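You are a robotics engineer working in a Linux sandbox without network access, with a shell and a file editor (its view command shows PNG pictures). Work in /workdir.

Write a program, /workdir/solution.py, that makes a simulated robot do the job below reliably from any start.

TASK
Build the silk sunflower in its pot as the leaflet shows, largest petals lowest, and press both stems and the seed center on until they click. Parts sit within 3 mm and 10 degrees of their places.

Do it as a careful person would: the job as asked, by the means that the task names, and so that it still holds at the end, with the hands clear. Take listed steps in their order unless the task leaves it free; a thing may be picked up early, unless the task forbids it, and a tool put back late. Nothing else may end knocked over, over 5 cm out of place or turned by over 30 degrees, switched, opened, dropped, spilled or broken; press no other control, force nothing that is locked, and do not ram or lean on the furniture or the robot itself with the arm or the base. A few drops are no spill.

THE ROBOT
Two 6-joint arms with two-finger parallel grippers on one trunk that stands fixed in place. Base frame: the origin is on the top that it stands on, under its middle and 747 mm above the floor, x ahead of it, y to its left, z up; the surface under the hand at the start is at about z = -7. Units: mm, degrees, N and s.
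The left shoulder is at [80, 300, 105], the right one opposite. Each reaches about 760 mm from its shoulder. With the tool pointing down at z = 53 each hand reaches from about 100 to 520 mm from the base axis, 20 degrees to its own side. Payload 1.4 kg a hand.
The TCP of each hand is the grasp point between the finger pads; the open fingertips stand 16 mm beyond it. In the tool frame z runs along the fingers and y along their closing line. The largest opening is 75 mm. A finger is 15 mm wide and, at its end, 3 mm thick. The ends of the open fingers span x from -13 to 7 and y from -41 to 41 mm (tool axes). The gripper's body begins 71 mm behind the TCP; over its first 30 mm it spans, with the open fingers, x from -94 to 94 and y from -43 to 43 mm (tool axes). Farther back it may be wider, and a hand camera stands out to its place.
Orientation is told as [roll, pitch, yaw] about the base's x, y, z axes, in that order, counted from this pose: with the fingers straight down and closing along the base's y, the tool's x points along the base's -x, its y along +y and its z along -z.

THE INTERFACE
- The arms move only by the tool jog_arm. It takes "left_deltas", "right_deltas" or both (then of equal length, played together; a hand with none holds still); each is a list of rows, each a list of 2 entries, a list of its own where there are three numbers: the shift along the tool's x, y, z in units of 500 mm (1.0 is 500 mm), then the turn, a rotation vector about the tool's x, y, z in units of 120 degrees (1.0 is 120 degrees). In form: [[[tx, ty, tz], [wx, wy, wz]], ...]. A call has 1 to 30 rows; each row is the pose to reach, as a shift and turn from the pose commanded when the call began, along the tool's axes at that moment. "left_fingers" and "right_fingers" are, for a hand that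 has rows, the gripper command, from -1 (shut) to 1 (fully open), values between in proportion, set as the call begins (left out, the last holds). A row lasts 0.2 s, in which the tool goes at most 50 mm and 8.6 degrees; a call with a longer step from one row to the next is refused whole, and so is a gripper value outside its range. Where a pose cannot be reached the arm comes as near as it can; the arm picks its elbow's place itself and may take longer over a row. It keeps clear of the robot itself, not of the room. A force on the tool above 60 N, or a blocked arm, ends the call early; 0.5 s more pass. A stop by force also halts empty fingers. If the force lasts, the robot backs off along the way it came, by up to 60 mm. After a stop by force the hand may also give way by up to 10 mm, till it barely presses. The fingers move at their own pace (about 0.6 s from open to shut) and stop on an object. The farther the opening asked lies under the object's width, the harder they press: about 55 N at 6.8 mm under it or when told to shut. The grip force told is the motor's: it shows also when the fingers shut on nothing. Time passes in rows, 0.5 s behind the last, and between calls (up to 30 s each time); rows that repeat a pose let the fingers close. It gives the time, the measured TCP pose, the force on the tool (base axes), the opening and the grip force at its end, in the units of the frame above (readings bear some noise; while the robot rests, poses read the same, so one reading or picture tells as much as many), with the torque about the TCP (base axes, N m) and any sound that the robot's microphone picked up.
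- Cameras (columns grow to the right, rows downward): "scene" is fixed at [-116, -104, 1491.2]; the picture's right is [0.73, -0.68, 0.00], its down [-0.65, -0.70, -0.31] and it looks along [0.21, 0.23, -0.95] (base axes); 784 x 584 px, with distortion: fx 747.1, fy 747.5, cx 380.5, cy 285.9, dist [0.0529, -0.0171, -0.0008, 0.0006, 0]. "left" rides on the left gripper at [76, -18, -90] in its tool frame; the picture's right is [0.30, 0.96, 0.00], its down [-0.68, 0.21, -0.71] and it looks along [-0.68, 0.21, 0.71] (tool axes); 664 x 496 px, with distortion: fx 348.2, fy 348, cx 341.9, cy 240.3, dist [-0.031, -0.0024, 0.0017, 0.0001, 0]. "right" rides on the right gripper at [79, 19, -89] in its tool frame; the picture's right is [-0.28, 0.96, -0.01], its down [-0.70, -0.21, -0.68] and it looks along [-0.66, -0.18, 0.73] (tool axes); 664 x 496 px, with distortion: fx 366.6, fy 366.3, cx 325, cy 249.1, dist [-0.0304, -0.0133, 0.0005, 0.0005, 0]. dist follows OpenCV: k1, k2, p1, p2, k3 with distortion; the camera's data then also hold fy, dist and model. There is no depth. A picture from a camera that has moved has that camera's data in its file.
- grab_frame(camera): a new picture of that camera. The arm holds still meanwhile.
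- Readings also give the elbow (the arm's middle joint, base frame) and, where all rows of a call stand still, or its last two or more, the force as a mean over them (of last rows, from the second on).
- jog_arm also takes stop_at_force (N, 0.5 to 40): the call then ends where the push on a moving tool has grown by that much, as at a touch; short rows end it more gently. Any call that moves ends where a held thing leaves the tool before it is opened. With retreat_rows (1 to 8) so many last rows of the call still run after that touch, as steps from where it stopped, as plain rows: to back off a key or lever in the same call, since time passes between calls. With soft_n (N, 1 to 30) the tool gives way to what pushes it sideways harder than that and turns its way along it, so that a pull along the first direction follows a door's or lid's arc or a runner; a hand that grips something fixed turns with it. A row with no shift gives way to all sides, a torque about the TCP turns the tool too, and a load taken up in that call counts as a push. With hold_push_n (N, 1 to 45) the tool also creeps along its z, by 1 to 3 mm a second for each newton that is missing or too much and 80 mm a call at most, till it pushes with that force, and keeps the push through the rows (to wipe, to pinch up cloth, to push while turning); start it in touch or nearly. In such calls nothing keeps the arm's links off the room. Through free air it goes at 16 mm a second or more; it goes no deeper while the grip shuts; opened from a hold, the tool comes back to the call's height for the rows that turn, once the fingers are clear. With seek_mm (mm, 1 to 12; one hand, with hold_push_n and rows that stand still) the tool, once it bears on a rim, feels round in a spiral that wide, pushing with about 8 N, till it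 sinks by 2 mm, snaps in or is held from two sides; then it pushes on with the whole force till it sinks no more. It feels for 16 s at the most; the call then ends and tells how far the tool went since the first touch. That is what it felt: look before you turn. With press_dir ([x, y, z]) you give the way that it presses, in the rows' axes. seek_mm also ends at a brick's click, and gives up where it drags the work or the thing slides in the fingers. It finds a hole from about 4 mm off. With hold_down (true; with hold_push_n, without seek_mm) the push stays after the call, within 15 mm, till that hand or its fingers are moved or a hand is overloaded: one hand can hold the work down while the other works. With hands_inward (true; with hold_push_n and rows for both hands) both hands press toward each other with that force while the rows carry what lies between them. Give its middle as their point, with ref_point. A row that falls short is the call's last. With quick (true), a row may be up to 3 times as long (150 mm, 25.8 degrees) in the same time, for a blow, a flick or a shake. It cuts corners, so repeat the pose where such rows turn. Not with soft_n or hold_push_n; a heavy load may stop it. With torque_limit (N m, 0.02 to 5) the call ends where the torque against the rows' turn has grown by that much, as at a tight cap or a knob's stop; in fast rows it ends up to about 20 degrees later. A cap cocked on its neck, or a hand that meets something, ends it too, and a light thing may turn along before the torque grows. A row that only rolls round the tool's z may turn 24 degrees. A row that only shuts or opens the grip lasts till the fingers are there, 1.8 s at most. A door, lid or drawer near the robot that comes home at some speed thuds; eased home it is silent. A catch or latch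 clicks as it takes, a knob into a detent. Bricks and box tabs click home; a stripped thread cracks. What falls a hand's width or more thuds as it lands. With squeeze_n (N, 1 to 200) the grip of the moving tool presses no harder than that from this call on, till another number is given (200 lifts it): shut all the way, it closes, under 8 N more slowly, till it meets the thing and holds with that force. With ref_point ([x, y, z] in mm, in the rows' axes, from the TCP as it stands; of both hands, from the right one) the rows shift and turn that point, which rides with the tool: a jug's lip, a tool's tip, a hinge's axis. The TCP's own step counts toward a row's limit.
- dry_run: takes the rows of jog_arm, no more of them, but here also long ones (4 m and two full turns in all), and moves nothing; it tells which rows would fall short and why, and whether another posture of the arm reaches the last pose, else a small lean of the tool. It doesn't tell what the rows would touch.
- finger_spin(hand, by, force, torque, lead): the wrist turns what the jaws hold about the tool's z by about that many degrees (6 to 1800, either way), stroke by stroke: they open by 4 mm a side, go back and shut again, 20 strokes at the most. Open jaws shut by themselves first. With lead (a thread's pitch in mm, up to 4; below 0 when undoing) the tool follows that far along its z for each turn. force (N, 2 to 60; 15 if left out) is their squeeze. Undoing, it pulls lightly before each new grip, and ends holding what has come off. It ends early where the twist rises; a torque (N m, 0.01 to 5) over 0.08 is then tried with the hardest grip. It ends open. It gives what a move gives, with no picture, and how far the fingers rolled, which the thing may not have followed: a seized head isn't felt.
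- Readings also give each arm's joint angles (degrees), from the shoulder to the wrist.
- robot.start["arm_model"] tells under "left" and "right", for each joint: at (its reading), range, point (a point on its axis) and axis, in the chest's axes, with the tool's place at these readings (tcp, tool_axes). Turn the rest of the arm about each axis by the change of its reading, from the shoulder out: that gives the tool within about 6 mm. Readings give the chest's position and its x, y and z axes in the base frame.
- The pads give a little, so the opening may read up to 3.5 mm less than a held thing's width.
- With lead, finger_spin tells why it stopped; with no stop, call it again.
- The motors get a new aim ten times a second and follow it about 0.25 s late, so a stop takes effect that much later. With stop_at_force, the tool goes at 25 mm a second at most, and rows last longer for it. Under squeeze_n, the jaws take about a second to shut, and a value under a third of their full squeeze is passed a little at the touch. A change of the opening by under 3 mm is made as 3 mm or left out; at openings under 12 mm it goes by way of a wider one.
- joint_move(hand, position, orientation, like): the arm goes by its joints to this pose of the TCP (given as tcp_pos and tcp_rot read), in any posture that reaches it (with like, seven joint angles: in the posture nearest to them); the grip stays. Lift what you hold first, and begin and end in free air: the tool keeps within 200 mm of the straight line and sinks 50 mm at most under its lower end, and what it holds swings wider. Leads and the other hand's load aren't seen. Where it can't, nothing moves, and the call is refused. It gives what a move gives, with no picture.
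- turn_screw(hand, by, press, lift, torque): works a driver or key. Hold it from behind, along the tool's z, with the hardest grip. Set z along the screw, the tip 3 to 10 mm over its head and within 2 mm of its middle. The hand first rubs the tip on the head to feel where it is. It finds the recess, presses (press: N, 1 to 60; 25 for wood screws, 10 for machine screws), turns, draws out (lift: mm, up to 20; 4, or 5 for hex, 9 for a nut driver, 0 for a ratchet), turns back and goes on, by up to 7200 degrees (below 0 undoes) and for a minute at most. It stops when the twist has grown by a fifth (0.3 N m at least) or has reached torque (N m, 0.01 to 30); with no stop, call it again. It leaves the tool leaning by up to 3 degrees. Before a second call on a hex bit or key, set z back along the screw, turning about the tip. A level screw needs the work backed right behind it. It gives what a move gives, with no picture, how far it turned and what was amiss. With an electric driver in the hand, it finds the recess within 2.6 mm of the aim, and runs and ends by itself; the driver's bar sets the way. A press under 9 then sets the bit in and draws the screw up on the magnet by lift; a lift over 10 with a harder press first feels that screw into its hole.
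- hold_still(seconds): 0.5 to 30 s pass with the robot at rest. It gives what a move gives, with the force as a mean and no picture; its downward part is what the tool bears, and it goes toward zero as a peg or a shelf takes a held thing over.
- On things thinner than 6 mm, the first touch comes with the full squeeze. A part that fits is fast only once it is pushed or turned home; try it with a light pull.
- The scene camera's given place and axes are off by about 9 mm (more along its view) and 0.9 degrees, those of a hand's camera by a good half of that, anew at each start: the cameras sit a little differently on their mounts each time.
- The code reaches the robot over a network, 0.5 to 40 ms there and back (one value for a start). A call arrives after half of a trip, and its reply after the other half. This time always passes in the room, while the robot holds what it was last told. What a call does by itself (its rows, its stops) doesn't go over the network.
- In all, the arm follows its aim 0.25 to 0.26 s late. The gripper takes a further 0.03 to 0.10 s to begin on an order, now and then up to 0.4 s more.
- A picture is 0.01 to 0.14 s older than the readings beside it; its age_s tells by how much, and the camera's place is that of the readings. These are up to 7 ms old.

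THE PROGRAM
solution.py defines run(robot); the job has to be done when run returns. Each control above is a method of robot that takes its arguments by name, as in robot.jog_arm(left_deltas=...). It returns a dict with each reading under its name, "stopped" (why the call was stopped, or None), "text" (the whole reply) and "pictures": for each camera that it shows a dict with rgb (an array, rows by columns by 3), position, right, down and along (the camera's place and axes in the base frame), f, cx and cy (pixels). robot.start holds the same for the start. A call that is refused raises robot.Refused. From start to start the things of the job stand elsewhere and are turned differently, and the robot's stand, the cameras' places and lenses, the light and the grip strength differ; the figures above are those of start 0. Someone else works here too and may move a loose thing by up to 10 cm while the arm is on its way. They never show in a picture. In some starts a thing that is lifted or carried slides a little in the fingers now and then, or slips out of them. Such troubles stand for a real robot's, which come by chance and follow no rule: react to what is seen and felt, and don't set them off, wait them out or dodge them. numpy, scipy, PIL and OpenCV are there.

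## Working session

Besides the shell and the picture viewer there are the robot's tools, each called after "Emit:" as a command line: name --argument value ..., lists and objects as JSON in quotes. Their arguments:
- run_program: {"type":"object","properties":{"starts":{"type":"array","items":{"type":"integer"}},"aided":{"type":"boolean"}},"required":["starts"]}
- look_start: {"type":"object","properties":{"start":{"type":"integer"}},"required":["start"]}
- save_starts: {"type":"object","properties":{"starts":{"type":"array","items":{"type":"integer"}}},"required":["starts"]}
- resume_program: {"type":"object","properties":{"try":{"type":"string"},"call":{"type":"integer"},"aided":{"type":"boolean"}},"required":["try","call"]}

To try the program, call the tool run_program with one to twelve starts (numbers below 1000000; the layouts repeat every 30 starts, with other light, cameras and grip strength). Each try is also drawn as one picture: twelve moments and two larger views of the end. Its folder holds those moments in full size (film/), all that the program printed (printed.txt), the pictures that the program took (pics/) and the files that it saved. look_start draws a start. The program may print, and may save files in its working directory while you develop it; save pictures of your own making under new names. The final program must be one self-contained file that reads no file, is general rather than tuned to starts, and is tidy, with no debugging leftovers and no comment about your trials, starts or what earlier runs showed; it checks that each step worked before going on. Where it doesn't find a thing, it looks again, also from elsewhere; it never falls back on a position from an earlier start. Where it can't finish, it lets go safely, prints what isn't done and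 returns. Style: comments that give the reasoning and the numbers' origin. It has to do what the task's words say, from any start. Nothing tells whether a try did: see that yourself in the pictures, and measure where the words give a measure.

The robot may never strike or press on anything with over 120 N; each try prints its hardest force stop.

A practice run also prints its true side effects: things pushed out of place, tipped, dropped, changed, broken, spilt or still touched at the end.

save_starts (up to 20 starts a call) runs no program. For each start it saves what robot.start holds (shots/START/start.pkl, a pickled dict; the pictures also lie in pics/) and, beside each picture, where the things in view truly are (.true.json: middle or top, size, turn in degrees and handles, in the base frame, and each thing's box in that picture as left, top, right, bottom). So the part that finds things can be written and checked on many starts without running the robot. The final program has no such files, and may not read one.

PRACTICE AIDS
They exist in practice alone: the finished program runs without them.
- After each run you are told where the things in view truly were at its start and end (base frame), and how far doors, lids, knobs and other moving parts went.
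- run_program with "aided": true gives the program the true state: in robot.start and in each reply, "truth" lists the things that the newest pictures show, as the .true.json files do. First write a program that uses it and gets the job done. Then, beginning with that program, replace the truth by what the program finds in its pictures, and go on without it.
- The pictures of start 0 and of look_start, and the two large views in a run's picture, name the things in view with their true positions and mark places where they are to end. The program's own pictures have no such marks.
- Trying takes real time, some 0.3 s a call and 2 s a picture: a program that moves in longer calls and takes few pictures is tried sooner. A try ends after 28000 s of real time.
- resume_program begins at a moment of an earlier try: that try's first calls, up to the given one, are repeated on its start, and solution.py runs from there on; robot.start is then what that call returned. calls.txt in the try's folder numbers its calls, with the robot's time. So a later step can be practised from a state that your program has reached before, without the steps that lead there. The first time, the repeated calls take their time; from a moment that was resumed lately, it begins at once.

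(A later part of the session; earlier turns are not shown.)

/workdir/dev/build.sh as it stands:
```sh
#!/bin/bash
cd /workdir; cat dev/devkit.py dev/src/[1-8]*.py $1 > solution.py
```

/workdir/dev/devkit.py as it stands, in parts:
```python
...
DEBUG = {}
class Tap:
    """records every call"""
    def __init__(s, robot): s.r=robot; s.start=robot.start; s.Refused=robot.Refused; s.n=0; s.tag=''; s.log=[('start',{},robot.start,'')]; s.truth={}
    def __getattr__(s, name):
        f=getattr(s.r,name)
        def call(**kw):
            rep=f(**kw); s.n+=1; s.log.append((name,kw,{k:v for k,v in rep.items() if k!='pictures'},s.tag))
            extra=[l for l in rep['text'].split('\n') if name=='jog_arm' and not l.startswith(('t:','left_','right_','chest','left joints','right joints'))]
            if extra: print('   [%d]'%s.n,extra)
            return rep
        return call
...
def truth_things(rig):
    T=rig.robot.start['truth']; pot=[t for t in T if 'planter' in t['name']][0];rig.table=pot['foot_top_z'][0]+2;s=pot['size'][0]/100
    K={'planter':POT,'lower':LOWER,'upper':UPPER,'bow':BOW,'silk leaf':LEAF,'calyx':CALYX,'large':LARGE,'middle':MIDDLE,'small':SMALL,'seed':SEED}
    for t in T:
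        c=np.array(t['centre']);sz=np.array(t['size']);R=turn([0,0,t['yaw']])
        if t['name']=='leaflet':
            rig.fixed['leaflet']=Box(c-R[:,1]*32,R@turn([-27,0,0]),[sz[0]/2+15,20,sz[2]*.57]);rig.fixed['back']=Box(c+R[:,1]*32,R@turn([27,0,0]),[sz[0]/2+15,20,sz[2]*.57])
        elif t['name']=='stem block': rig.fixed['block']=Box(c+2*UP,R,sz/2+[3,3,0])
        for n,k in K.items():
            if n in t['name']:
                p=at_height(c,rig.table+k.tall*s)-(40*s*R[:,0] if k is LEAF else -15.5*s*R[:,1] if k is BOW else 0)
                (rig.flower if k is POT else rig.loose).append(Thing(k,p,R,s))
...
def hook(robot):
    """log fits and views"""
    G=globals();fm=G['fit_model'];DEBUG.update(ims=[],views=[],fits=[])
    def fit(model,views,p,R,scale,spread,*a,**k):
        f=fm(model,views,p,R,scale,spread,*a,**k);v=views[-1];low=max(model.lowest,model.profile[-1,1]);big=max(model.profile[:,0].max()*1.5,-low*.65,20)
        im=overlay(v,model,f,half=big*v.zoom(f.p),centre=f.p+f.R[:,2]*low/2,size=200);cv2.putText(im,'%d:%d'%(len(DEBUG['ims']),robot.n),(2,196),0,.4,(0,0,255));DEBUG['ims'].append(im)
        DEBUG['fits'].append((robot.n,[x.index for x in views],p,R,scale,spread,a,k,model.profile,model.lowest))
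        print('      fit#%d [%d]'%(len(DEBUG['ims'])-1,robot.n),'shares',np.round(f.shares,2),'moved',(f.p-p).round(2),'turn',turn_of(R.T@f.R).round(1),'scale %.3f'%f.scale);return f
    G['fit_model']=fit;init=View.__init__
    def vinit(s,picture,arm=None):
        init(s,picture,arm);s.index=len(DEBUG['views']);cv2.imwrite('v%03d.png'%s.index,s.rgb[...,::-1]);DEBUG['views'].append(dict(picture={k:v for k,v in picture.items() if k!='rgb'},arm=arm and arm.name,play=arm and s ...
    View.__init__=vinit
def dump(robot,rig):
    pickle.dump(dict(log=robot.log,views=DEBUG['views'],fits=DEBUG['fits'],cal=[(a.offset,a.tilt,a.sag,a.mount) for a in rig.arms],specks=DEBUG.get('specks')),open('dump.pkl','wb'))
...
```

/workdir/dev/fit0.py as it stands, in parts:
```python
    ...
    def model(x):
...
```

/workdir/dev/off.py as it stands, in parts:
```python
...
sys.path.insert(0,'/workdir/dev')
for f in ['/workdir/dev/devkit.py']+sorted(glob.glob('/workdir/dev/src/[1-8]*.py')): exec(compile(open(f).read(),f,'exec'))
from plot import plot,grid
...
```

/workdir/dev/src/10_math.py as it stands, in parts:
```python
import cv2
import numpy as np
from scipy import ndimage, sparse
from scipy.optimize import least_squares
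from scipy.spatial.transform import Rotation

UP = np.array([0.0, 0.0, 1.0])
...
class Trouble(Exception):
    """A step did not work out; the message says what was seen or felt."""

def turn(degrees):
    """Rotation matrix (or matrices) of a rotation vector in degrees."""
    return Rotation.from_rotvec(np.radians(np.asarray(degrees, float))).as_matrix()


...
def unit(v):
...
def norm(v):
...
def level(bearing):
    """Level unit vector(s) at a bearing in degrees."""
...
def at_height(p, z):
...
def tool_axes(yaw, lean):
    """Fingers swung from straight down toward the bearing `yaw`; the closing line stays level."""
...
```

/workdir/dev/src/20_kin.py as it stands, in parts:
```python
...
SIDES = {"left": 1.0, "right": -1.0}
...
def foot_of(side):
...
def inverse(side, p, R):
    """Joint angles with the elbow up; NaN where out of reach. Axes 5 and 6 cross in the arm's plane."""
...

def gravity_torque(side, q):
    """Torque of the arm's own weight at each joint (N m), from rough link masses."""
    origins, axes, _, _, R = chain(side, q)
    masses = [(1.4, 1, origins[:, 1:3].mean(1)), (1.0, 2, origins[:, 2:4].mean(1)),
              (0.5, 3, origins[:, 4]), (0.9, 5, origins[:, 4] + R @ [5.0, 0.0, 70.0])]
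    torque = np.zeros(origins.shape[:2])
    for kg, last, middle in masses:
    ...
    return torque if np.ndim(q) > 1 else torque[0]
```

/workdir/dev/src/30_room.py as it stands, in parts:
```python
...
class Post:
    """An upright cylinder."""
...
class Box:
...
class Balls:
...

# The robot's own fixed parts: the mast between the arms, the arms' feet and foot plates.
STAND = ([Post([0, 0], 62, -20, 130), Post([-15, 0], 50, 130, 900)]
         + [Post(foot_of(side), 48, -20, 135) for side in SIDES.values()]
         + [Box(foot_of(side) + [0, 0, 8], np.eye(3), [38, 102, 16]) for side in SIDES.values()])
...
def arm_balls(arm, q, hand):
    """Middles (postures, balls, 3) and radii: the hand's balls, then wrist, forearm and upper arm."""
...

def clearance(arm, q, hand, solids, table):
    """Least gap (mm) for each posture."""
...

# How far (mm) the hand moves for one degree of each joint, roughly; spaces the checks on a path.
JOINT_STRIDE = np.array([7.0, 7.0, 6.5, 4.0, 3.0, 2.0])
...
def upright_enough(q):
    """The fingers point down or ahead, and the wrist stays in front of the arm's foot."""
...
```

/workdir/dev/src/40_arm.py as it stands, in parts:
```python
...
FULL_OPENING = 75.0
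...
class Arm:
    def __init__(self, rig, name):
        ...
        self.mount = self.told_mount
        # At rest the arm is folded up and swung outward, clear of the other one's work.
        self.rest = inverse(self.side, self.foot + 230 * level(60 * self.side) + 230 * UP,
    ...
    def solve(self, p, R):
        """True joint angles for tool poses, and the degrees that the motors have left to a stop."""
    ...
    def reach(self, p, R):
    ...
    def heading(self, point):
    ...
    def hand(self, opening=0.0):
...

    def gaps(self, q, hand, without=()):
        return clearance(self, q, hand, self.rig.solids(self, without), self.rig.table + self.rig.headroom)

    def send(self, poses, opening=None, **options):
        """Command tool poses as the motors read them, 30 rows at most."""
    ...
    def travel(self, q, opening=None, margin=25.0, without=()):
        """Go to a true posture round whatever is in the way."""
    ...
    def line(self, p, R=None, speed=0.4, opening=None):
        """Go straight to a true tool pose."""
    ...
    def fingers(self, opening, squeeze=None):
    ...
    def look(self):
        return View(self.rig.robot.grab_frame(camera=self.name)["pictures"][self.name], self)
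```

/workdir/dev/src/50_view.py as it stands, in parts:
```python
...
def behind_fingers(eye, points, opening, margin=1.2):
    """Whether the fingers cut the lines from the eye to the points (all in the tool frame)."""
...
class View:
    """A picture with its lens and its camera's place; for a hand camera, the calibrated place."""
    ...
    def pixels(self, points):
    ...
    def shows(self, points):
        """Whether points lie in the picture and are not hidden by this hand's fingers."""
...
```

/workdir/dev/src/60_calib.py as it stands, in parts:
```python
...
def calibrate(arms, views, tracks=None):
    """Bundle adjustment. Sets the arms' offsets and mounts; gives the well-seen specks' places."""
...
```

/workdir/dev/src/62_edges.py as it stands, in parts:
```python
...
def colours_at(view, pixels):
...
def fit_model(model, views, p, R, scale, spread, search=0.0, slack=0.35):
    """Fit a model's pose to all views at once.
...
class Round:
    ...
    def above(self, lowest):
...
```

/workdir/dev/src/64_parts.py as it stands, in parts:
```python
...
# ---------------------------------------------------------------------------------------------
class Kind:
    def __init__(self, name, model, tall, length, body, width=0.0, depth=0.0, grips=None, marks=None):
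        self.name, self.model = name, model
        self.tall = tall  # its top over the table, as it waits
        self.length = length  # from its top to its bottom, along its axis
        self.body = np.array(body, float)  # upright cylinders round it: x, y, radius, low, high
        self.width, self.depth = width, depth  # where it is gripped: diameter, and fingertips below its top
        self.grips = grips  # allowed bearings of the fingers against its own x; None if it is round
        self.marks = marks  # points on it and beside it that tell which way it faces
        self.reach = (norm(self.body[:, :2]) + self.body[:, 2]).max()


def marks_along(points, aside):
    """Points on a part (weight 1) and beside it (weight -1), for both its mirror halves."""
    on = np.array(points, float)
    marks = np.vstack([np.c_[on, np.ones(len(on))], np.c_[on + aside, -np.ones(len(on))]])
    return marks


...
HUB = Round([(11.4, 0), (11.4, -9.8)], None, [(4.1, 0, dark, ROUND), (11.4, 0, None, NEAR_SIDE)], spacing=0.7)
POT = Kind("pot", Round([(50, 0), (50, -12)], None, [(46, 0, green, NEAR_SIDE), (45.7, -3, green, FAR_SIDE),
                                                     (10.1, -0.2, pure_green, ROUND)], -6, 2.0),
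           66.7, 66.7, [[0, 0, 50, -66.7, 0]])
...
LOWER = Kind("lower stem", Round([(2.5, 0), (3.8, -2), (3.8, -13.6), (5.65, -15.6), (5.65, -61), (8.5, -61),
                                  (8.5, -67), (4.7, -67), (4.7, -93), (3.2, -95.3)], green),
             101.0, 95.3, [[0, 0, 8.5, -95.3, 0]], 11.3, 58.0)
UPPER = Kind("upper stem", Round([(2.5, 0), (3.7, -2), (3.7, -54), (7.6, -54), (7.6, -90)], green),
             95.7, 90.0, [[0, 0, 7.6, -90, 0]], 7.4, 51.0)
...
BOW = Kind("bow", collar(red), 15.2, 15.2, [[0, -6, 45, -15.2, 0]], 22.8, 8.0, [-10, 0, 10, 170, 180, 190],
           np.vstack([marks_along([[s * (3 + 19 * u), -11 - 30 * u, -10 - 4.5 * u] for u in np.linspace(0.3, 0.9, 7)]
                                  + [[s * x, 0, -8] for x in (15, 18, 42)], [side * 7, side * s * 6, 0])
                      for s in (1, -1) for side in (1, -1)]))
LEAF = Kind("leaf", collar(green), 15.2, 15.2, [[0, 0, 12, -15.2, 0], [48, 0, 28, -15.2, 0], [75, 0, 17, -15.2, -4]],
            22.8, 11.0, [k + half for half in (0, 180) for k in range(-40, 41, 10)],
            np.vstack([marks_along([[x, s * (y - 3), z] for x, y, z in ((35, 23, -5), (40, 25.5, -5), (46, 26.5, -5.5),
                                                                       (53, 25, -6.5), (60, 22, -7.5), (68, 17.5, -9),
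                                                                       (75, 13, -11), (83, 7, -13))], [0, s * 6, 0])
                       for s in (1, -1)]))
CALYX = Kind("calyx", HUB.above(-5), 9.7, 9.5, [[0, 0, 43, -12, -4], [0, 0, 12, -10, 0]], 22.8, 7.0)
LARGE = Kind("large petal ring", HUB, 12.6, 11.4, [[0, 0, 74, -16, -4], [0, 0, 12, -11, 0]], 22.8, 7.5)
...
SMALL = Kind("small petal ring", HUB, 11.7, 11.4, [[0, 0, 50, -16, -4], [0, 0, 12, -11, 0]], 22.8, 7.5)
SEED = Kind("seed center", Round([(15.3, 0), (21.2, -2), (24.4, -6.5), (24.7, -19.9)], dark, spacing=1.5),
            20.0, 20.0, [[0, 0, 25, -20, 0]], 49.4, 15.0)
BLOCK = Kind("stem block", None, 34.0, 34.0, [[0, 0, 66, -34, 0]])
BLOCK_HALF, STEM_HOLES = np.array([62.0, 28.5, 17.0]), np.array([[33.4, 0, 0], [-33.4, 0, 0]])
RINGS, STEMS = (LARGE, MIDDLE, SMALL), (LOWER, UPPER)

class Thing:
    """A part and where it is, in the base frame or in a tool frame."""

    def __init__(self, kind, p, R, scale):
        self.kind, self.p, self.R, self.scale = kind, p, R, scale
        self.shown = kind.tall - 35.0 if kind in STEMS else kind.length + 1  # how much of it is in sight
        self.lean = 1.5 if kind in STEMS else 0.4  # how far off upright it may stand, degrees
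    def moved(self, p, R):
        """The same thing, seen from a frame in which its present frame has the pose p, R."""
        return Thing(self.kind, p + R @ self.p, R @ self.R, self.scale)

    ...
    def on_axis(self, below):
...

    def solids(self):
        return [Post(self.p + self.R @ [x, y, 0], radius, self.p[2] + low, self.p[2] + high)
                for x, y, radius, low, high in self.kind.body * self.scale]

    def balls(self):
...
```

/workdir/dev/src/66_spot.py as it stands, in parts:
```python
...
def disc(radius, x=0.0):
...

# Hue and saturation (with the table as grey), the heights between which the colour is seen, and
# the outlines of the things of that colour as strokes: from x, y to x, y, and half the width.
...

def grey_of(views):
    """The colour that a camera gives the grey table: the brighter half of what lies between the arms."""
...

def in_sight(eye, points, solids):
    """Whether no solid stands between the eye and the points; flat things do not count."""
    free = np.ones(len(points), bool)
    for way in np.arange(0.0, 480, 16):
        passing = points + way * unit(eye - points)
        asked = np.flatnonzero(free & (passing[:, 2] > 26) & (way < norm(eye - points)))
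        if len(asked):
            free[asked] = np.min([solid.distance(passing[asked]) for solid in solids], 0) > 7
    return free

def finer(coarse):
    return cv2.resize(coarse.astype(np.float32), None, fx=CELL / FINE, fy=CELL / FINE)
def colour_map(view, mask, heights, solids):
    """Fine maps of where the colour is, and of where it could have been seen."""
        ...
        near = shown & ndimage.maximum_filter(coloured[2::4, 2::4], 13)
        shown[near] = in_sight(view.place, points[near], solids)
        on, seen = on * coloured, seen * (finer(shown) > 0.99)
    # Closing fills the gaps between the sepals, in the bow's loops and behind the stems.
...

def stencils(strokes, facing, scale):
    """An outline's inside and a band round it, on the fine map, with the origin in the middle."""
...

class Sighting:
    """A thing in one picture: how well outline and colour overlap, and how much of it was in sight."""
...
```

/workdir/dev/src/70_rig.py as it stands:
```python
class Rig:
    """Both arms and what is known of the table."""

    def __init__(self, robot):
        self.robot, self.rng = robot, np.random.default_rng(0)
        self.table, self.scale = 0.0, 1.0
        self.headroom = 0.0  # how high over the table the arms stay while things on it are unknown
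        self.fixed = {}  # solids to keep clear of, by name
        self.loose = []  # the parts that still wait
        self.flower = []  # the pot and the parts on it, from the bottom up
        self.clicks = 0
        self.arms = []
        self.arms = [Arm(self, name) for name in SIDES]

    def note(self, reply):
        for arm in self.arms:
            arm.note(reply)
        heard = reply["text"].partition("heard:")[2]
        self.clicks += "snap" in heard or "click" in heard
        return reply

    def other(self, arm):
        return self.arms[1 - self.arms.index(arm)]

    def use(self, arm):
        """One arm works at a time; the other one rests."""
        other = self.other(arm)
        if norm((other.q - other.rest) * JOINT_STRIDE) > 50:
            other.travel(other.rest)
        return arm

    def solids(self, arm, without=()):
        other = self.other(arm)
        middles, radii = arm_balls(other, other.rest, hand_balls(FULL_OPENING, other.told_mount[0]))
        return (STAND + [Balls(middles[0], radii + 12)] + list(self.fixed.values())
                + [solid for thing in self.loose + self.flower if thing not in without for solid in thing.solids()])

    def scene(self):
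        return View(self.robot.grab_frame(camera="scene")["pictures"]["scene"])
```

```bash
cd /workdir && cat > dev/ed.py <<'E'
import glob
def sub(f,a,b,n=1):
    f=f if '/' in f else glob.glob('/workdir/dev/src/%s*'%f)[0]
    s=open(f).read();assert a in s,(f,a);open(f,'w').write(s.replace(a,b,n))
def cut(f,a,b,new):
    """replace from a up to (not including) b; b None = to the end"""
    f=f if '/' in f else glob.glob('/workdir/dev/src/%s*'%f)[0]
    s=open(f).read();i=s.index(a);j=len(s) if b is None else s.index(b,i+1);open(f,'w').write(s[:i]+new+s[j:])
E
cat > dev/t.py <<'E'
from ed import *
# room
sub('30','''# The robot's own fixed''','''class Plane:
    """Everything behind a plane whose normal points to the free side."""

    def __init__(self, normal, offset):
        self.normal, self.offset = np.array(normal, float), offset

    def distance(self, points):
        return points @ self.normal - self.offset


def distance_to(solids, points):
    return np.min([solid.distance(points) for solid in solids], 0)


# The robot's own fixed''')
cut('30','def clearance','# How far (mm) the hand','''def clearance(arm, q, hand, solids):
    """Least gap (mm) for each posture."""
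    middles, radii = arm_balls(arm, q, hand)
    count = len(hand)
    own = norm(middles[:, :count, None] - middles[:, None, -5:]) - radii[:count, None] - radii[-5:]
    return np.min([own.min((1, 2)) + 10,  # the upper arm is slimmer than its balls
                   # The robot's own guard stops it well before the camera meets the shoulder.
                   Post(arm.foot, 85, 60, 170).distance(middles[:, 0]) - radii[0],
                   (distance_to(solids, middles[:, :-5]) - radii[:-5]).min(1)], 0)


''')
sub('20','''def gravity_torque''','''def steady(side, q):
    """Whether the arm's weight holds the shoulder to its usual side of the gear play."""
    return gravity_torque(side, q)[..., 1] > 0.3


def gravity_torque''')
# arm
cut('40','        # At rest the arm is folded','    def note','''        self.rest = self.reading  # where it waits while the other arm works

''')
cut('40','    def gaps(','    def send','''    def balls(self, q):
        middles, radii = arm_balls(self, q, self.hand())
        return middles[0], radii

    def gaps(self, q, hand, without=()):
        return clearance(self, q, hand, self.rig.solids(self, without) + self.rig.bounds(without))

    def choose_rest(self):
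        """Folded up, and swung as far outward as the room allows."""
        headings = self.side * np.arange(60.0, -21, -10)
        q = inverse(self.side, self.foot + 215 * level(headings) + 310 * UP, tool_axes(headings, 42.0))
        gaps = clearance(self, q, self.hand(FULL_OPENING), [*self.rig.fixed.values(), *self.rig.bounds()])
        self.rest = q[np.argmax(np.minimum(gaps, 50).round())]

''')
sub('40','''View(self.rig.robot.grab_frame(camera=self.name)["pictures"][self.name], self)''','''View(self.rig.picture(self.name), self)''')
open('/workdir/dev/src/70_rig.py','w').write('''

class Rig:
    """Both arms and what is known of the table."""

    def __init__(self, robot):
        self.robot, self.rng = robot, np.random.default_rng(0)
        self.table, self.scale = -7.0, 1.0  # until the pot is measured
        self.headroom = 0.0  # how high over the table the arms stay while things on it are unknown
        self.wall = 0.0  # how far to the left the room is known to be free
        self.fixed = {}  # solids to keep clear of, by name
        self.loose = []  # the things that wait on the table
        self.flower = []  # the pot and the parts on it, from the bottom up
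        self.hints = []  # things that were glimpsed, to be looked at better when they are needed
        self.places = [foot_of(side) for side in SIDES.values()]  # points known to be on the table
        self.grey = {}  # the table's colour by arm; None stands for the scene camera
        self.clicks = 0
        self.working = None
        self.arms = [Arm(self, name) for name in SIDES]

    def listen(self, reply):
        heard = reply["text"].partition("heard:")[2]
        self.clicks += "snap" in heard or "click" in heard
        return reply

    def note(self, reply):
        for arm in self.arms:
            arm.note(reply)
        return self.listen(reply)

    def picture(self, camera):
        return self.listen(self.robot.grab_frame(camera=camera))["pictures"][camera]

    def other(self, arm):
        return self.arms[1 - self.arms.index(arm)]

    def retire(self, arm):
        if norm((arm.q - arm.rest) * JOINT_STRIDE) > 50:
            self.working = arm
            arm.travel(arm.rest, margin=35)

    def use(self, arm):
        """One arm works at a time; the other one rests."""
        self.retire(self.other(arm))
        self.working = arm
        return arm

    def widen(self, wall):
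        self.wall = max(self.wall, wall)
        for arm in self.arms:
            arm.choose_rest()

    def solids(self, arm=None, without=()):
        """What stands in an arm's way, or will once it is that arm's turn."""
        solids = STAND + list(self.fixed.values())
        if arm is not None:
            other = self.other(arm)
            middles, radii = other.balls(other.q if arm is self.working else other.rest)
            solids = solids + [Balls(middles, radii + 12)]
        return solids + [solid for thing in self.loose + self.flower if thing not in without for solid in thing.solids()]

    def bounds(self, handled=()):
        """The table and the wall. A part that is handled tells best how low the table lies under it."""
        table = min([self.table + self.headroom] + [thing.p[2] - thing.kind.tall * thing.scale for thing in handled])
        return [Plane(UP, table), Plane([0, -1, 0], -self.wall)]

    def waiting(self, kind):
        return [thing for thing in self.loose if thing.kind is kind]
''')
# parts
cut('64','class Kind','def marks_along','''class Kind:
    def __init__(self, name, model, tall, length, body, width=0.0, depth=0.0, grips=None, marks=None, hanging=None):
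        self.name, self.model = name, model
        self.tall = tall  # its top over the table, as it waits
        self.length = length  # from its top to its bottom, along its axis
        self.body = np.array(body, float)  # upright cylinders round it: x, y, radius, low, high
        self.hanging = np.array(hanging or body, float)  # the same once it is lifted: petals droop
        self.width, self.depth = width, depth  # where it is gripped: diameter, and fingertips below its top
        self.grips = grips  # allowed bearings of the fingers against its own x; None if it is round
        self.marks = marks  # points on it and beside it that tell which way it faces
        self.reach = (norm(self.body[:, :2]) + self.body[:, 2]).max()


''')
sub('64','''    marks = np.vstack([np.c_[on, np.ones(len(on))], np.c_[on + aside, -np.ones(len(on))]])
    return marks
''','''    return np.vstack([np.c_[on, np.ones(len(on))], np.c_[on + aside, -np.ones(len(on))]])
''')
cut('64','CALYX = Kind','SEED = Kind','''HUB_BODY = [0, 0, 12, -10, 0]
CALYX = Kind("calyx", HUB.above(-5), 9.8, 10.0, [HUB_BODY, [0, 0, 43, -10, -4]], 22.8, 7.0,
             hanging=[HUB_BODY, [0, 0, 43, -18, -4]])
LARGE = Kind("large petal ring", HUB, 12.6, 10.0, [HUB_BODY, [0, 0, 74, -13, -4]], 22.8, 7.5,
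             hanging=[HUB_BODY, [0, 0, 40, -22, -4], [0, 0, 68, -50, -20]])
MIDDLE = Kind("middle petal ring", HUB, 13.1, 10.0, [HUB_BODY, [0, 0, 63, -13, -4]], 22.8, 7.5,
              hanging=[HUB_BODY, [0, 0, 38, -22, -4], [0, 0, 58, -44, -16]])
SMALL = Kind("small petal ring", HUB, 11.7, 10.0, [HUB_BODY, [0, 0, 50, -12, -4]], 22.8, 7.5,
             hanging=[HUB_BODY, [0, 0, 49, -26, -4]])
''')
sub('64','''RINGS, STEMS = (LARGE, MIDDLE, SMALL), (LOWER, UPPER)''','''STEMS = (LOWER, UPPER)
# The leaflet's steps. Its pictures show the lower leaf 10 degrees from the bow's right loop and
# the upper leaf over the left loop.
ORDER = [POT, LOWER, BOW, LEAF, LEAF, UPPER, CALYX, LARGE, MIDDLE, SMALL, SEED]
LEAF_TURNS = (10.0, 180.0)''')
sub('64','''    def __init__(self, kind, p, R, scale):
        self.kind, self.p, self.R, self.scale = kind, p, R, scale
''','''    def __init__(self, kind, p, R, scale, lifted=False):
        self.kind, self.p, self.R, self.scale = kind, p, R, scale
        self.body = kind.hanging if lifted else kind.body
''')
sub('64','''        """The same thing, seen from a frame in which its present frame has the pose p, R."""
        return Thing(self.kind, p + R @ self.p, R @ self.R, self.scale)''','''        """The thing as it is carried, seen from a frame in which its present frame has the pose p, R."""
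        return Thing(self.kind, p + R @ self.p, R @ self.R, self.scale, lifted=True)''')
sub('64','''    def solids(self):
''','''    def solids(self):
        if self.kind is BLOCK:
            return [Box(self.on_axis(BLOCK_HALF[2]), self.R, BLOCK_HALF * self.scale + [3, 3, 0])]
''')
sub('64','self.kind.body * self.scale','self.body * self.scale',2)
# spot
cut('66','# Hue and saturation (with','def grey_of','''# For each colour: hue and saturation (with the table as grey), the heights between which it is
# seen, the overlap that a true match has, and the outlines of the things of that colour as
# strokes: from x, y to x, y, and half the width.
COLOURS = [((56, 88), (0.28, 0.85), (63.5,), 0.89, {POT: (disc(45.5),)}),
           ((12, 46), (0.22, 0.72), (3.0, 32.0), 0.72, {BLOCK: tuple((-48, y, 48, y, 14.5) for y in (-14, 0, 14))}),
           ((2, 46), (0.3, 0.85), (2.0, 14.0), 0.92, {SEED: (disc(24.5),)}),
           ((28, 58), (0.72, 1.0), (4.0,), 0.94, {LARGE: (disc(67),), MIDDLE: (disc(56.5),), SMALL: (disc(45.5),)}),
           ((-28, 11), (0.36, 1.0), (7.0,), 0.62,
            {BOW: (disc(14), (-36, 0, 36, 0, 11), (0, 0, 20, -34, 6), (0, 0, -20, -34, 6))}),
           ((88, 155), (0.26, 1.0), (7.0,), 0.82,
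            {CALYX: (disc(38),), LEAF: (disc(13), (0, 0, 85, 0, 6), disc(26, 47), disc(19, 62), disc(12, 74))})]
LOOK_ALIKE = {kind: set(colour[-1]) for colour in COLOURS for kind in colour[-1]}


''')
cut('66','def in_sight','def finer','''def in_sight(eye, points, solids):
    """Whether no solid stands between the eye and points on the table; flat things do not count."""
    sight = (eye - points)[..., None, :]
    passing = points[..., None, :] + np.minimum(np.arange(0.0, 480, 16), norm(sight))[..., None] * unit(sight)
    return np.all((distance_to(solids, passing) > 7) | (passing[..., 2] < points[..., None, 2] + 26), -1)


''')
sub('66','''        shown[near] = in_sight(view.place, points[near], solids)
''','''        for cells in np.array_split(np.argwhere(near), near.sum() // 1000 + 1):
            shown[tuple(cells.T)] = in_sight(view.place, points[tuple(cells.T)], solids)
''')
sub('66','def stencils','@lru_cache(maxsize=1000)\ndef stencils')
sub('10','import cv2','from functools import lru_cache\n\nimport cv2')
sub('10','''from scipy import ndimage, sparse
from scipy.optimize import least_squares
''','''from scipy import ndimage
''')
cut('66','class Sighting',None,'''def matches(on, seen, strokes, scale):
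    """The best places of one outline on a piece of the map: cell, facing, overlap, share in sight."""
    facings = np.arange(0.0, 360, 6) if len(strokes) > 1 else np.zeros(1)
    overlaps, wholes = [], []
    for facing in facings:
        inside, band = stencils(strokes, facing, scale)
        hit, spill, shown, around = (cv2.filter2D(a, -1, b, borderType=cv2.BORDER_CONSTANT)
                                     for a in (on, seen) for b in (inside, band))
        overlaps.append(hit / (0.3 * inside.sum() + 0.7 * shown + spill))
        wholes.append((shown + around) / (inside.sum() + band.sum()))
    overlap, turned = np.max(overlaps, 0), np.argmax(overlaps, 0)
    return [(np.array([i, j]), facings[turned[i, j]], overlap[i, j], wholes[turned[i, j]][i, j])
            for i, j in np.argwhere((overlap > 0.35) & (overlap == ndimage.maximum_filter(overlap, 15)))]


def spot(view, grey, table, scale, solids):
    """The things that a picture shows beyond doubt, and those that it only hints at; the best first."""
    hue, saturation, _ = cv2.split(cv2.cvtColor(view.smooth / np.float32(grey), cv2.COLOR_RGB2HSV))
    found = []
    for (first, last), (pale, full), heights, usual, outlines in COLOURS:
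        mask = np.float32(((hue - first) % 360 < last - first) & (saturation > pale) & (saturation <= full))
        on, seen = colour_map(view, mask, table + scale * np.array(heights), solids)
        for patch in ndimage.find_objects(ndimage.label(cv2.blur(on, (15, 15)) > 0.25)[0]):
            window = tuple(slice(max(s.start - 24, 0), s.stop + 24) for s in patch)
            for kind, strokes in outlines.items():
                for cell, facing, overlap, whole in matches(on[window], seen[window], strokes, scale):
                    place = MAP[0, 0, :2] + FINE * (cell + [s.start for s in window] + 0.5) - CELL / 2
                    thing = Thing(kind, at_height(place, table + scale * kind.tall), turn([0, 0, facing]), scale)
                    found.append((overlap / usual, whole, thing))
    sure, hints = [], []
    for score, whole, thing in sorted(found, key=lambda match: -match[0]):
        # Outlines compete for a place. Seen aslant, a part's height stretches its outline.
        if score > 0.6 and all(norm(thing.middle - other.middle) > 55 for other in sure + hints):
            steep = view.arm is not None and unit(view.place - thing.p)[2] > 0.66
            (sure if steep and score > 0.86 and whole > 0.85 else hints).append(thing)
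    return sure, hints
''')
E
cd dev && python3 t.py && cd .. && cat > dev/src/72_look.py <<'E'


# ---------------------------------------------------------------------------------------------
# Close looks
# ---------------------------------------------------------------------------------------------
# A part in plain sight shows 50 to 90 % of its edges, one on the flower about 45, a wrong place under 25.
GOOD_SHARE, FAIR_SHARE = 0.42, 0.3


class Missing(Trouble):
    """A thing is not where it was thought to be."""

    def __init__(self, thing):
        super().__init__("the %s is not where it was" % thing.kind.name)
        self.thing = thing


def in_frame(arm, local, margin):
    """Whether the hand's camera shows points of the tool frame, `margin` mm clear of the fingers."""
    eye, axes = arm.mount
    seen = (local - eye) @ axes
    shown = np.all(np.abs(seen[..., :2]) < [0.82, 0.61] * seen[..., 2:], -1)
    shown[shown] = ~behind_fingers(eye, local[shown], FULL_OPENING if arm.held is None else arm.width, margin)
    return shown


def view_posture(arm, middle, size, distance, elevation, before=(), without=(), also=None):
    """A posture whose camera has a free sight of a point, from another side than the views `before`.

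    `size` is how far the sight has to be free to its sides and up and down; `also` are points
    that had better be in the picture too.
    """
    rng, count, (eye, axes) = arm.rig.rng, 4000, arm.mount
    load, solids = arm.load(), arm.rig.solids(arm, without)
    for stretch in (1.2, 1.2, 1.6, 2.0, 2.0, 2.5):
        yaws = arm.heading(middle) + rng.uniform(-110, 110, count)
        R = tool_axes(yaws, rng.uniform(-15, 55, count))
        flat = rng.uniform([-0.8, -0.6], [0.8, 0.4], (count, 2))
        away = distance * rng.uniform(0.9, 1.0 + rng.uniform(0, stretch, count))
        p = middle - (R @ (eye + away[:, None] * unit(np.c_[flat, np.ones(count)]) @ axes.T)[..., None])[..., 0]
        q, room = arm.solve(p, R)
        places = p + R @ eye
        across = unit(np.cross(middle - places, UP))
        keys = middle + np.stack([a * size[0] * across + b * size[1] * UP for a in (1, -1) for b in (1, 0, -1)], 1)
        local = (keys - p[:, None]) @ R
        slope = np.degrees(np.arcsin(unit(places - middle)[:, 2]))
        score = (-3 * away / distance - np.abs(slope - elevation) / 15 - norm(flat) + 4 * steady(arm.side, q)
                 - np.abs(yaws - arm.heading(middle)) / 90 - norm((q - arm.q) * JOINT_STRIDE) / 500)
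        if also is not None:
            score += 3 * in_frame(arm, (also - p[:, None]) @ R, 3.0).mean(1)
        if before:
            apart = np.array([norm(unit(places - middle) - unit(view.place - middle)) for view in before]).min(0)
            score += 6 * np.minimum(apart, 0.8)
        best = np.flatnonzero((room > 4) & (slope > 3) & in_frame(arm, local, 3.0).all(1))
        best = best[np.argsort(-score[best])]
        for first in range(0, len(best), 40):
            chunk = best[first:first + 40]
            free = arm.gaps(q[chunk], arm.hand(FULL_OPENING if arm.held is None else 0.0)) > 16
            rays = unit(local[chunk] - eye)
            past = norm(np.cross(rays[:, :, None], load[:, :3] - eye)) - load[:, 3]
            free &= np.all((past > 0) | (rays @ (load[:, :3] - eye).T < 0), (1, 2))
            shares = np.linspace(0.05, 0.95, 19)[:, None, None]
            sight = keys[chunk][:, None, [1, 4]] * (1 - shares) + places[chunk][:, None, None] * shares
            free &= distance_to(solids, sight).min((1, 2)) > 0
            if free.any():
                return q[chunk[free.argmax()]]
    raise Trouble("no place to look from")


def look_at(arm, *where, **more):
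    arm.travel(view_posture(arm, *where, **more), FULL_OPENING if arm.held is None else None)
    return arm.look()


def fit_thing(thing, views, search, sizing=0.0):
    spread = [5.0, 5.0, 5.0, thing.lean, thing.lean, 0, sizing]
    upright = turn([0, 0, thing.facing])
    return fit_model(thing.kind.model.above(-thing.shown), views, thing.p, upright, thing.scale, spread, search)


def facing_in(thing, views, around=180.0):
    """The turn about its axis (degrees) that best lays a leaf's or the bow's marks on its colour."""
    turns = np.arange(-around, around + 0.5, 1.0)
    marks = thing.kind.marks
    points = thing.p + thing.scale * marks[:, :3] @ (thing.R @ turn(np.multiply.outer(turns, UP))).transpose(0, 2, 1)
    score = -1e-3 * np.abs(turns)
    for view in views:
        coloured = np.clip(thing.kind.model.tint(colours_at(view, view.pixels(points))) / 0.15 - 0.7, 0, 1)
        score = score + ((coloured - 0.5) * view.shows(points) * marks[:, 3]).sum(1)
    return turns[np.argmax(ndimage.gaussian_filter1d(score, 2.5))]


def measure(arm, thing, count=2, sizing=0.0):
    """Look at a thing from `count` sides and put it where the pictures show it."""
    kind = thing.kind
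    half = min(thing.shown, 60.0) / 2 if kind is not POT else 4.0
    size = (45.0 if kind is POT else 26.0 if kind is SEED else 14.0), half + 3
    distance = 165.0 if kind is POT else 140.0
    tried, good = [], []
    while len(good) < count:
        if len(tried) - len(good) >= (3 if good or thing in arm.rig.flower else 2):
            raise Missing(thing)
        marks = None if kind.marks is None else thing.p + kind.marks[::5, :3] @ thing.R.T
        tried.append(look_at(arm, thing.on_axis(half), size, distance, 25.0 if kind in STEMS else 45.0,
                             tried, [thing], marks))
        fit = fit_thing(thing, good + tried[-1:], 8.0 if good else 18.0, sizing)
        if fit.share > (FAIR_SHARE if thing in arm.rig.flower else GOOD_SHARE):
            good.append(tried[-1])
            thing.p, thing.R, thing.scale = fit.p, fit.R, fit.scale
    if kind.marks is not None:
        thing.R = thing.R @ turn([0, 0, facing_in(thing, good, 40.0 if thing in arm.rig.flower else 180.0)])
E
cat > dev/src/74_survey.py <<'E'


# ---------------------------------------------------------------------------------------------
# Looking the table over from above
# ---------------------------------------------------------------------------------------------
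def high_postures(arm):
    """Many safe postures well over the table, with their tool poses."""
    rng, count = arm.rig.rng, 6000
    headings = rng.uniform(-105, 105, count)
    p = arm.foot + level(headings) * rng.uniform(130, 450, (count, 1)) + rng.uniform(150, 350, (count, 1)) * UP
    R = tool_axes(headings + rng.uniform(-100, 100, count), rng.uniform(-25, 50, count))
    R = R @ turn(rng.uniform([-20, 0, -30], [20, 0, 30], (count, 3)))
    q, room = arm.solve(p, R)
    good = np.flatnonzero((room > 6) & upright_enough(q) & steady(arm.side, q))
    good = good[np.concatenate([arm.gaps(q[chunk], arm.hand(FULL_OPENING)) > 38 for chunk in np.array_split(good, 10)])]
    if not len(good):
        raise Trouble("no room over the table for the %s arm" % arm.name)
    return q[good], p[good], R[good]


def varied_views(arm, middle, count):
    """Pictures that all look toward one place, with the joints as different as can be."""
    q, p, R = high_postures(arm)
    toward = (unit(middle - p - R @ arm.mount[0]) * (R @ arm.mount[1][:, 2])).sum(1)
    q, chosen = q[np.argsort(-np.minimum(toward, np.cos(np.radians(33))), kind="stable")[:6 * count]], [0]
    while len(chosen) < count:
        chosen.append(norm(q[:, None] - q[chosen]).min(1).argmax())
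    views = []
    while chosen:
        arm.travel(q[chosen.pop(norm((q[chosen] - arm.q) * JOINT_STRIDE).argmin())], FULL_OPENING, margin=35)
        views.append(arm.look())
    return views


def leaflet_box(specks, rng):
    """The leaflet's printed face holds most of the specks. Its bare rim is 25 mm wide, its prop 165 deep."""
    near = specks[np.all((specks > [280, -900, 25]) & (specks < [1000, 900, 330]), 1)]
    if len(near) < 60:
        raise Trouble("the leaflet was not seen")
    a, b, c = near[rng.integers(len(near), size=(3, 300))]
    normals = np.cross(b - a, c - a)
    on = np.abs(near @ normals.T - (a * normals).sum(1)) < 4 * norm(normals)
    face = near[on[:, on.sum(0).argmax()]]
    inward = np.linalg.svd(face - face.mean(0), full_matrices=False)[2][2]
    inward *= np.sign(inward[0])
    across = unit(np.cross(UP, inward))
    axes = np.stack([inward, across, np.cross(inward, across)], 1)
    low, high = np.sort(face @ axes, 0)[[1, -2]] + [[0, -38, -150], [165, 38, 22]]
    return Box(axes @ (low + high) / 2, axes, (high - low) / 2)


def first_look(rig):
    """Calibrate the arms, find the leaflet and take hints from the scene camera.

    Nothing is known yet, so the table counts as full: things up to 115 mm high anywhere, the
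    leaflet leaning back from about the hands' starting line, and the wall just beside the left
    arm's foot plate.
    """
    rig.headroom = 122.0
    scenes = [View(rig.robot.start["pictures"]["scene"])]
    rig.fixed = {"leaflet": Box([600, -145, 55], turn([0, 22, 0]), [185, 605, 165]),
                 "scene camera": Balls(scenes[0].place[None], np.array([90.0]))}
    middles, radii = rig.arms[0].balls(rig.arms[0].q)
    rig.widen(max(440.0, (middles[:, 1] + radii).max() + 10))
    for arm in rig.arms:
        p, _ = arm.pose
        arm.line(p - 60 * level(arm.heading(p)) + 50 * UP, tool_axes(arm.heading(p), 10))
        rig.retire(arm)
    views = []
    for count in (16, 10, 10):
        for arm in rig.arms:
            scenes.append(View(rig.picture("scene")))
            views += varied_views(rig.use(arm), np.array([570.0, -70, 120]), count)
        try:
            rig.fixed["leaflet"] = leaflet_box(calibrate(rig.arms, views), rig.rng)
            break
        except Trouble as trouble:
            print("More pictures are needed:", trouble)
    else:
        raise Trouble("the arms could not be calibrated")
    scenes.append(View(rig.picture("scene")))
    rig.grey = {arm: grey_of([view for view in views + scenes if view.arm is arm]) for arm in (*rig.arms, None)}
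    for scene in scenes:
        take_in(rig, scene, [])


def overview(rig, points, weights):
    """A picture from above of as many of the points as can be, and how well it shows each (0 to 1)."""
    choices = []
    for arm in rig.arms:
        q, p, R = (column[:700] for column in high_postures(arm))
        places = (p + R @ arm.mount[0])[:, None]
        # Near and steep is best.
        sight = (in_frame(arm, (points - p[:, None]) @ R, 6.0) * unit(places - points)[..., 2] ** 2
                 * np.minimum(380 / norm(places - points), 1))
        for k in np.argsort(-sight @ weights)[:max(1500 // len(points), 5)]:
            clear = sight[k] * in_sight(places[k], points, rig.solids(arm))
            choices.append((clear @ weights * (1.15 if arm is rig.working else 1), arm, q[k], clear))
    _, arm, q, clear = max(choices, key=lambda choice: choice[0])
    rig.use(arm).travel(q, FULL_OPENING, margin=35)
    return arm.look(), clear


def lacking(rig, kinds):
    known = [thing.kind for thing in rig.loose + rig.flower]
    return {kind for kind in kinds if known.count(kind) < kinds.count(kind)}


def take_in(rig, view, kinds):
    """Note what a picture shows: things of the kinds that are asked for, and hints."""
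    sure, hints = spot(view, rig.grey[view.arm], rig.table, rig.scale, rig.solids(view.arm))
    for thing in sure:
        rig.places.append(thing.middle)
        rig.widen(thing.p[1] + thing.kind.reach + 30)  # the table goes on that far at least
        if any(norm(thing.middle - other.middle) < 30 for other in rig.loose if other.kind in LOOK_ALIKE[thing.kind]):
            continue
        if thing.kind not in lacking(rig, kinds):
            hints.insert(0, thing)
        elif thing.kind is BLOCK:
            rig.loose += [thing] + [stem_in(thing, hole, LOWER) for hole in STEM_HOLES]  # until they are told apart
        else:
            (rig.flower if thing.kind is POT else rig.loose).append(thing)
    rig.hints = hints + rig.hints


def search(rig, kinds):
    """Look until things of all these kinds are known: where there are hints, else all over the table."""
    around = np.array([radius * level(a) for radius in (25, 70, 115) for a in range(0, 360, 45)])
    cells = MAP[::7, ::7].reshape(-1, 3)
    cells = cells[np.min([norm(cells - arm.foot) for arm in rig.arms], 0) < 700]
    seen, tried = np.zeros(len(cells)), []
    for _ in range(50):
        wanted = lacking(rig, kinds)
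        if not wanted:
            return

        def news(hint):
            """How far a hint lies from what would explain it away."""
            alike = [thing.middle for thing in rig.loose + rig.flower if thing.kind in LOOK_ALIKE[hint.kind]]
            return min([norm(hint.middle - place) for place in alike + tried] + [130.0]) * bool(LOOK_ALIKE[hint.kind] & wanted)

        if max(map(news, rig.hints), default=0) < 35:
            take_in(rig, View(rig.picture("scene")), kinds)
        hint = max(rig.hints, key=news, default=None)
        if hint is not None and news(hint) >= 35:
            tried.append(hint.middle)
            view, _ = overview(rig, at_height(hint.middle, hint.p[2]) + around, np.repeat([3.0, 3.0, 1.0], 8))
        else:
            view, clear = overview(rig, cells, np.exp(-4 * seen))
            seen += clear
            tried = tried[1:]  # in time, each hint gets another look
        take_in(rig, view, kinds)
    raise Lost("not found: " + ", ".join(kind.name for kind in lacking(rig, kinds)))


def stem_in(block, hole, kind):
    return Thing(kind, block.p + block.scale * (block.R @ hole + (kind.tall - BLOCK.tall) * UP), np.eye(3), block.scale)


def nearest_arm(rig, thing):
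    """The arm that has a thing nearest to the middle of its reach."""
    return rig.use(min(rig.arms, key=lambda arm: abs(norm(thing.middle - arm.foot) - 330)))


def tell_stems(rig, block):
    """See which of the stems that still wait stands in which hole."""
    arm, guessed = nearest_arm(rig, block), [thing for thing in rig.loose if thing.kind in STEMS]
    kinds = [kind for kind in ORDER[len(rig.flower):] if kind in STEMS]
    ways = [[stem_in(block, hole, kind) for hole, kind in zip(holes, kinds)] for holes in (STEM_HOLES, STEM_HOLES[::-1])]
    views, scores = [], np.zeros(2)
    while len(views) < 2 or np.ptp(scores) < 0.3:
        if len(views) == 4:
            raise Missing(block)
        views.append(look_at(arm, block.p + 32 * UP, (42.0, 34.0), 190.0, 30.0, views, guessed))
        scores += [np.mean([fit_thing(stem, views[-1:], 10.0).share for stem in way]) for way in ways]
    rig.loose = [thing for thing in rig.loose if thing not in guessed] + ways[scores.argmax()]


def take_stock(rig):
    """Find whatever is still needed and not known. The tall things come first, for the arms' sake."""
    needed = [kind for kind in ORDER if kind not in STEMS]
    new_block = not rig.waiting(BLOCK) and UPPER in ORDER[len(rig.flower):]
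    if not rig.flower:
        search(rig, [POT, BLOCK])
        rig.headroom = 25.0
        pot, block = rig.flower[0], rig.waiting(BLOCK)[0]
        measure(nearest_arm(rig, pot), pot, 3, 0.03)
        rig.scale, rig.table = pot.scale, pot.p[2] - POT.tall * pot.scale
        block.scale, block.p[2], new_block = rig.scale, rig.table + BLOCK.tall * rig.scale, True
    search(rig, needed + [BLOCK] * new_block)
    rig.headroom = 0.0
    if new_block:
        tell_stems(rig, rig.waiting(BLOCK)[0])
E
cat > dev/t.py <<'E'
from ed import *
sub('10','''def turn(degrees)''','''class Lost(Trouble):
    """Trying again would not help."""


def turn(degrees)''')
sub('/workdir/dev/devkit.py',"elif t['name']=='stem block': rig.fixed['block']=Box(c+2*UP,R,sz/2+[3,3,0])","elif t['name']=='stem block': rig.loose.append(Thing(BLOCK,at_height(c,rig.table+34*s),R,s))")
sub('/workdir/dev/devkit.py',"    View.__init__=vinit\n","""    View.__init__=vinit;sp=G['spot']
    def spot2(view,*a):
        sure,hints=sp(view,*a);f=lambda L:' '.join('%s(%.0f,%.0f)'%(t.kind.name[:5],*t.p[:2]) for t in L)
        note('   spot v%d %s SURE'%(view.index,view.arm.name[0] if view.arm else 'S'),f(sure),'HINT',f(hints));return sure,hints
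    G['spot']=spot2
""")
sub('/workdir/dev/devkit.py',"print('      fit#","note('      fit#")
sub('/workdir/dev/devkit.py',"class Tap:","""import builtins
def note(*a):
    with open('notes.txt','a') as f: builtins.print(*a,file=f)
class Tap:""")
sub('/workdir/dev/devkit.py',"    G=globals();fm=","    G=globals();G['print']=lambda *a:(builtins.print(*a),note(*a));fm=")
E
cd dev && python3 t.py && cd .. && cat > dev/e8.py <<'E'
def run(robot):
    np.set_printoptions(suppress=True,precision=2,linewidth=200)
    robot=Tap(robot);hook(robot); rig=Rig(robot)
    try:
        t=time.process_time();first_look(rig);n=len(DEBUG['views']);t1=time.process_time()
        take_stock(rig)
        r2=Rig(robot);truth_things(r2);T=r2.loose+r2.flower;K=rig.loose+rig.flower
        M=[min([u for u in T if u.kind is k.kind] or [k],key=lambda u:norm(u.p-k.p)) for k in K]
        A,B=np.array([k.p[:2] for k in K]),np.array([k.p[:2] for k in M]);a=(A-A.mean(0))@[1,1j];b=(B-B.mean(0))@[1,1j];r=np.exp(1j*np.angle(b@a.conj()))
        print('views',n,len(DEBUG['views'])-n,'cpu %.0f %.0f'%(t1-t,time.process_time()-t1),'yaw %.1f err %.1f'%(np.degrees(np.angle(r)),np.abs(a*r-b).max()),'scale %.3f %.3f'%(rig.scale,r2.flower[0].scale),'table %.1f %.1f'%(rig.table,r2.table),'wall %.0f'%rig.wall)
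    except Exception: traceback.print_exc(limit=-3)
    finally: dump(robot,rig)
E
dev/build.sh dev/e8.py; python3 -c "import solution"
```

```text
(no output)
```

Emit:
run_program --starts '[24,28]' --aided true

```text
start 24: the program ran to its end; ended at 203 s after 104 calls; force stops 0; side effects: none; picture: runs/020_start24/film.png
truly, at the start (base frame, mm): weighted cream planter middle [263.0, -206.0, 26.0], turned 26.0 degrees; red bow collar middle [187.0, -576.0, 0.0], turned -45.0 degrees; silk leaf middle [283.0, -429.0, 0.0], turned -25.0 degrees; silk leaf middle [434.0, -478.0, 0.0], turned -98.0 degrees; green calyx middle [492.0, -87.0, -4.0], turned 72.0 degrees; large petal ring middle [325.0, 8.0, -3.0], turned -100.0 degrees; middle petal ring middle [573.0, 84.0, -2.0], turned -95.0 degrees; small petal ring middle [64.0, -132.0, -3.0], turned 38.0 degrees; long lower stem middle [306.0, -308.0, 47.0], turned 26.0 degrees; thick upper stem middle [375.0, -308.0, 45.0], turned 127.0 degrees; brown seed center middle [366.0, -658.0, 2.0], turned -9.0 degrees; stem block middle [340.0, -308.0, 10.0], turned -90.0 degrees
truly, at the end (base frame, mm): weighted cream planter middle [263.0, -206.0, 26.0], turned 26.0 degrees; red bow collar middle [187.0, -576.0, 0.0], turned -45.0 degrees; silk leaf middle [283.0, -429.0, 0.0], turned -25.0 degrees; silk leaf middle [434.0, -478.0, 0.0], turned -98.0 degrees; green calyx middle [492.0, -87.0, -4.0], turned 72.0 degrees; large petal ring middle [325.0, 8.0, -3.0], turned -100.0 degrees; middle petal ring middle [573.0, 84.0, -2.0], turned -95.0 degrees; small petal ring middle [64.0, -132.0, -3.0], turned 38.0 degrees; long lower stem middle [306.0, -308.0, 47.0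], turned 26.0 degrees; thick upper stem middle [375.0, -308.0, 45.0], turned 127.0 degrees; brown seed center middle [366.0, -658.0, 2.0], turned -9.0 degrees; stem block middle [340.0, -308.0, 10.0], turned -90.0 degrees; leaflet middle [630.0, -376.0, 117.0], turned -91.0 degrees
views 36 14 cpu 20 12 yaw -2.1 err 7.0 scale 0.999 1.040 table -6.0 -6.0 wall 440

start 28: the program ran to its end; ended at 540 s after 234 calls; force stops 0; side effects: none; picture: runs/020_start28/film.png
truly, at the start (base frame, mm): weighted cream planter middle [293.0, 108.0, 32.0], turned -71.0 degrees; red bow collar middle [393.0, -160.0, 6.0], turned 33.0 degrees; silk leaf middle [361.0, -349.0, 6.0], turned -152.0 degrees; silk leaf middle [137.0, -53.0, 6.0], turned -84.0 degrees; green calyx middle [491.0, 270.0, 2.0], turned 4.0 degrees; large petal ring middle [332.0, 289.0, 3.0], turned -112.0 degrees; middle petal ring middle [632.0, 301.0, 4.0], turned 83.0 degrees; small petal ring middle [425.0, 612.0, 3.0], turned 31.0 degrees; long lower stem middle [338.0, -6.0, 53.0], turned -175.0 degrees; thick upper stem middle [407.0, -4.0, 50.0], turned -3.0 degrees; brown seed center middle [260.0, -149.0, 8.0], turned 44.0 degrees; leaflet middle [591.0, -119.0, 132.0], turned -84.0 degrees; stem block middle [373.0, -5.0, 15.0], turned -89.0 degrees
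truly, at the end (base frame, mm): weighted cream planter middle [293.0, 108.0, 32.0], turned -71.0 degrees; red bow collar middle [393.0, -160.0, 6.0], turned 33.0 degrees; silk leaf middle [361.0, -349.0, 6.0], turned -152.0 degrees; silk leaf middle [137.0, -53.0, 6.0], turned -84.0 degrees; green calyx middle [491.0, 270.0, 2.0], turned 4.0 degrees; large petal ring middle [332.0, 289.0, 3.0], turned -112.0 degrees; middle petal ring middle [632.0, 301.0, 4.0], turned 83.0 degrees; small petal ring middle [425.0, 612.0, 3.0], turned 31.0 degrees; long lower stem middle [338.0, -6.0, 53.0], turned -175.0 degrees; thick upper stem middle [407.0, -4.0, 50.0], turned -3.0 degrees; brown seed center middle [260.0, -149.0, 8.0], turned 44.0 degrees; stem block middle [373.0, -5.0, 15.0], turned -89.0 degrees; leaflet middle [591.0, -119.0, 132.0], turned -84.0 degrees
Traceback (most recent call last):
  File "solution.py", line 1805, in run
    take_stock(rig)
    ~~~~~~~~~~^^^^^
  File "solution.py", line 1574, in take_stock
    search(rig, needed + [BLOCK] * new_block)
    ~~~~~~^^^^^^^^^^^^^^^^^^^^^^^^^^^^^^^^^^^
  File "solution.py", line 1537, in search
    raise Lost("not found: " + ", ".join(kind.name for kind in lacking(rig, kinds)))
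<run_path>.Lost: not found: small petal ring
```

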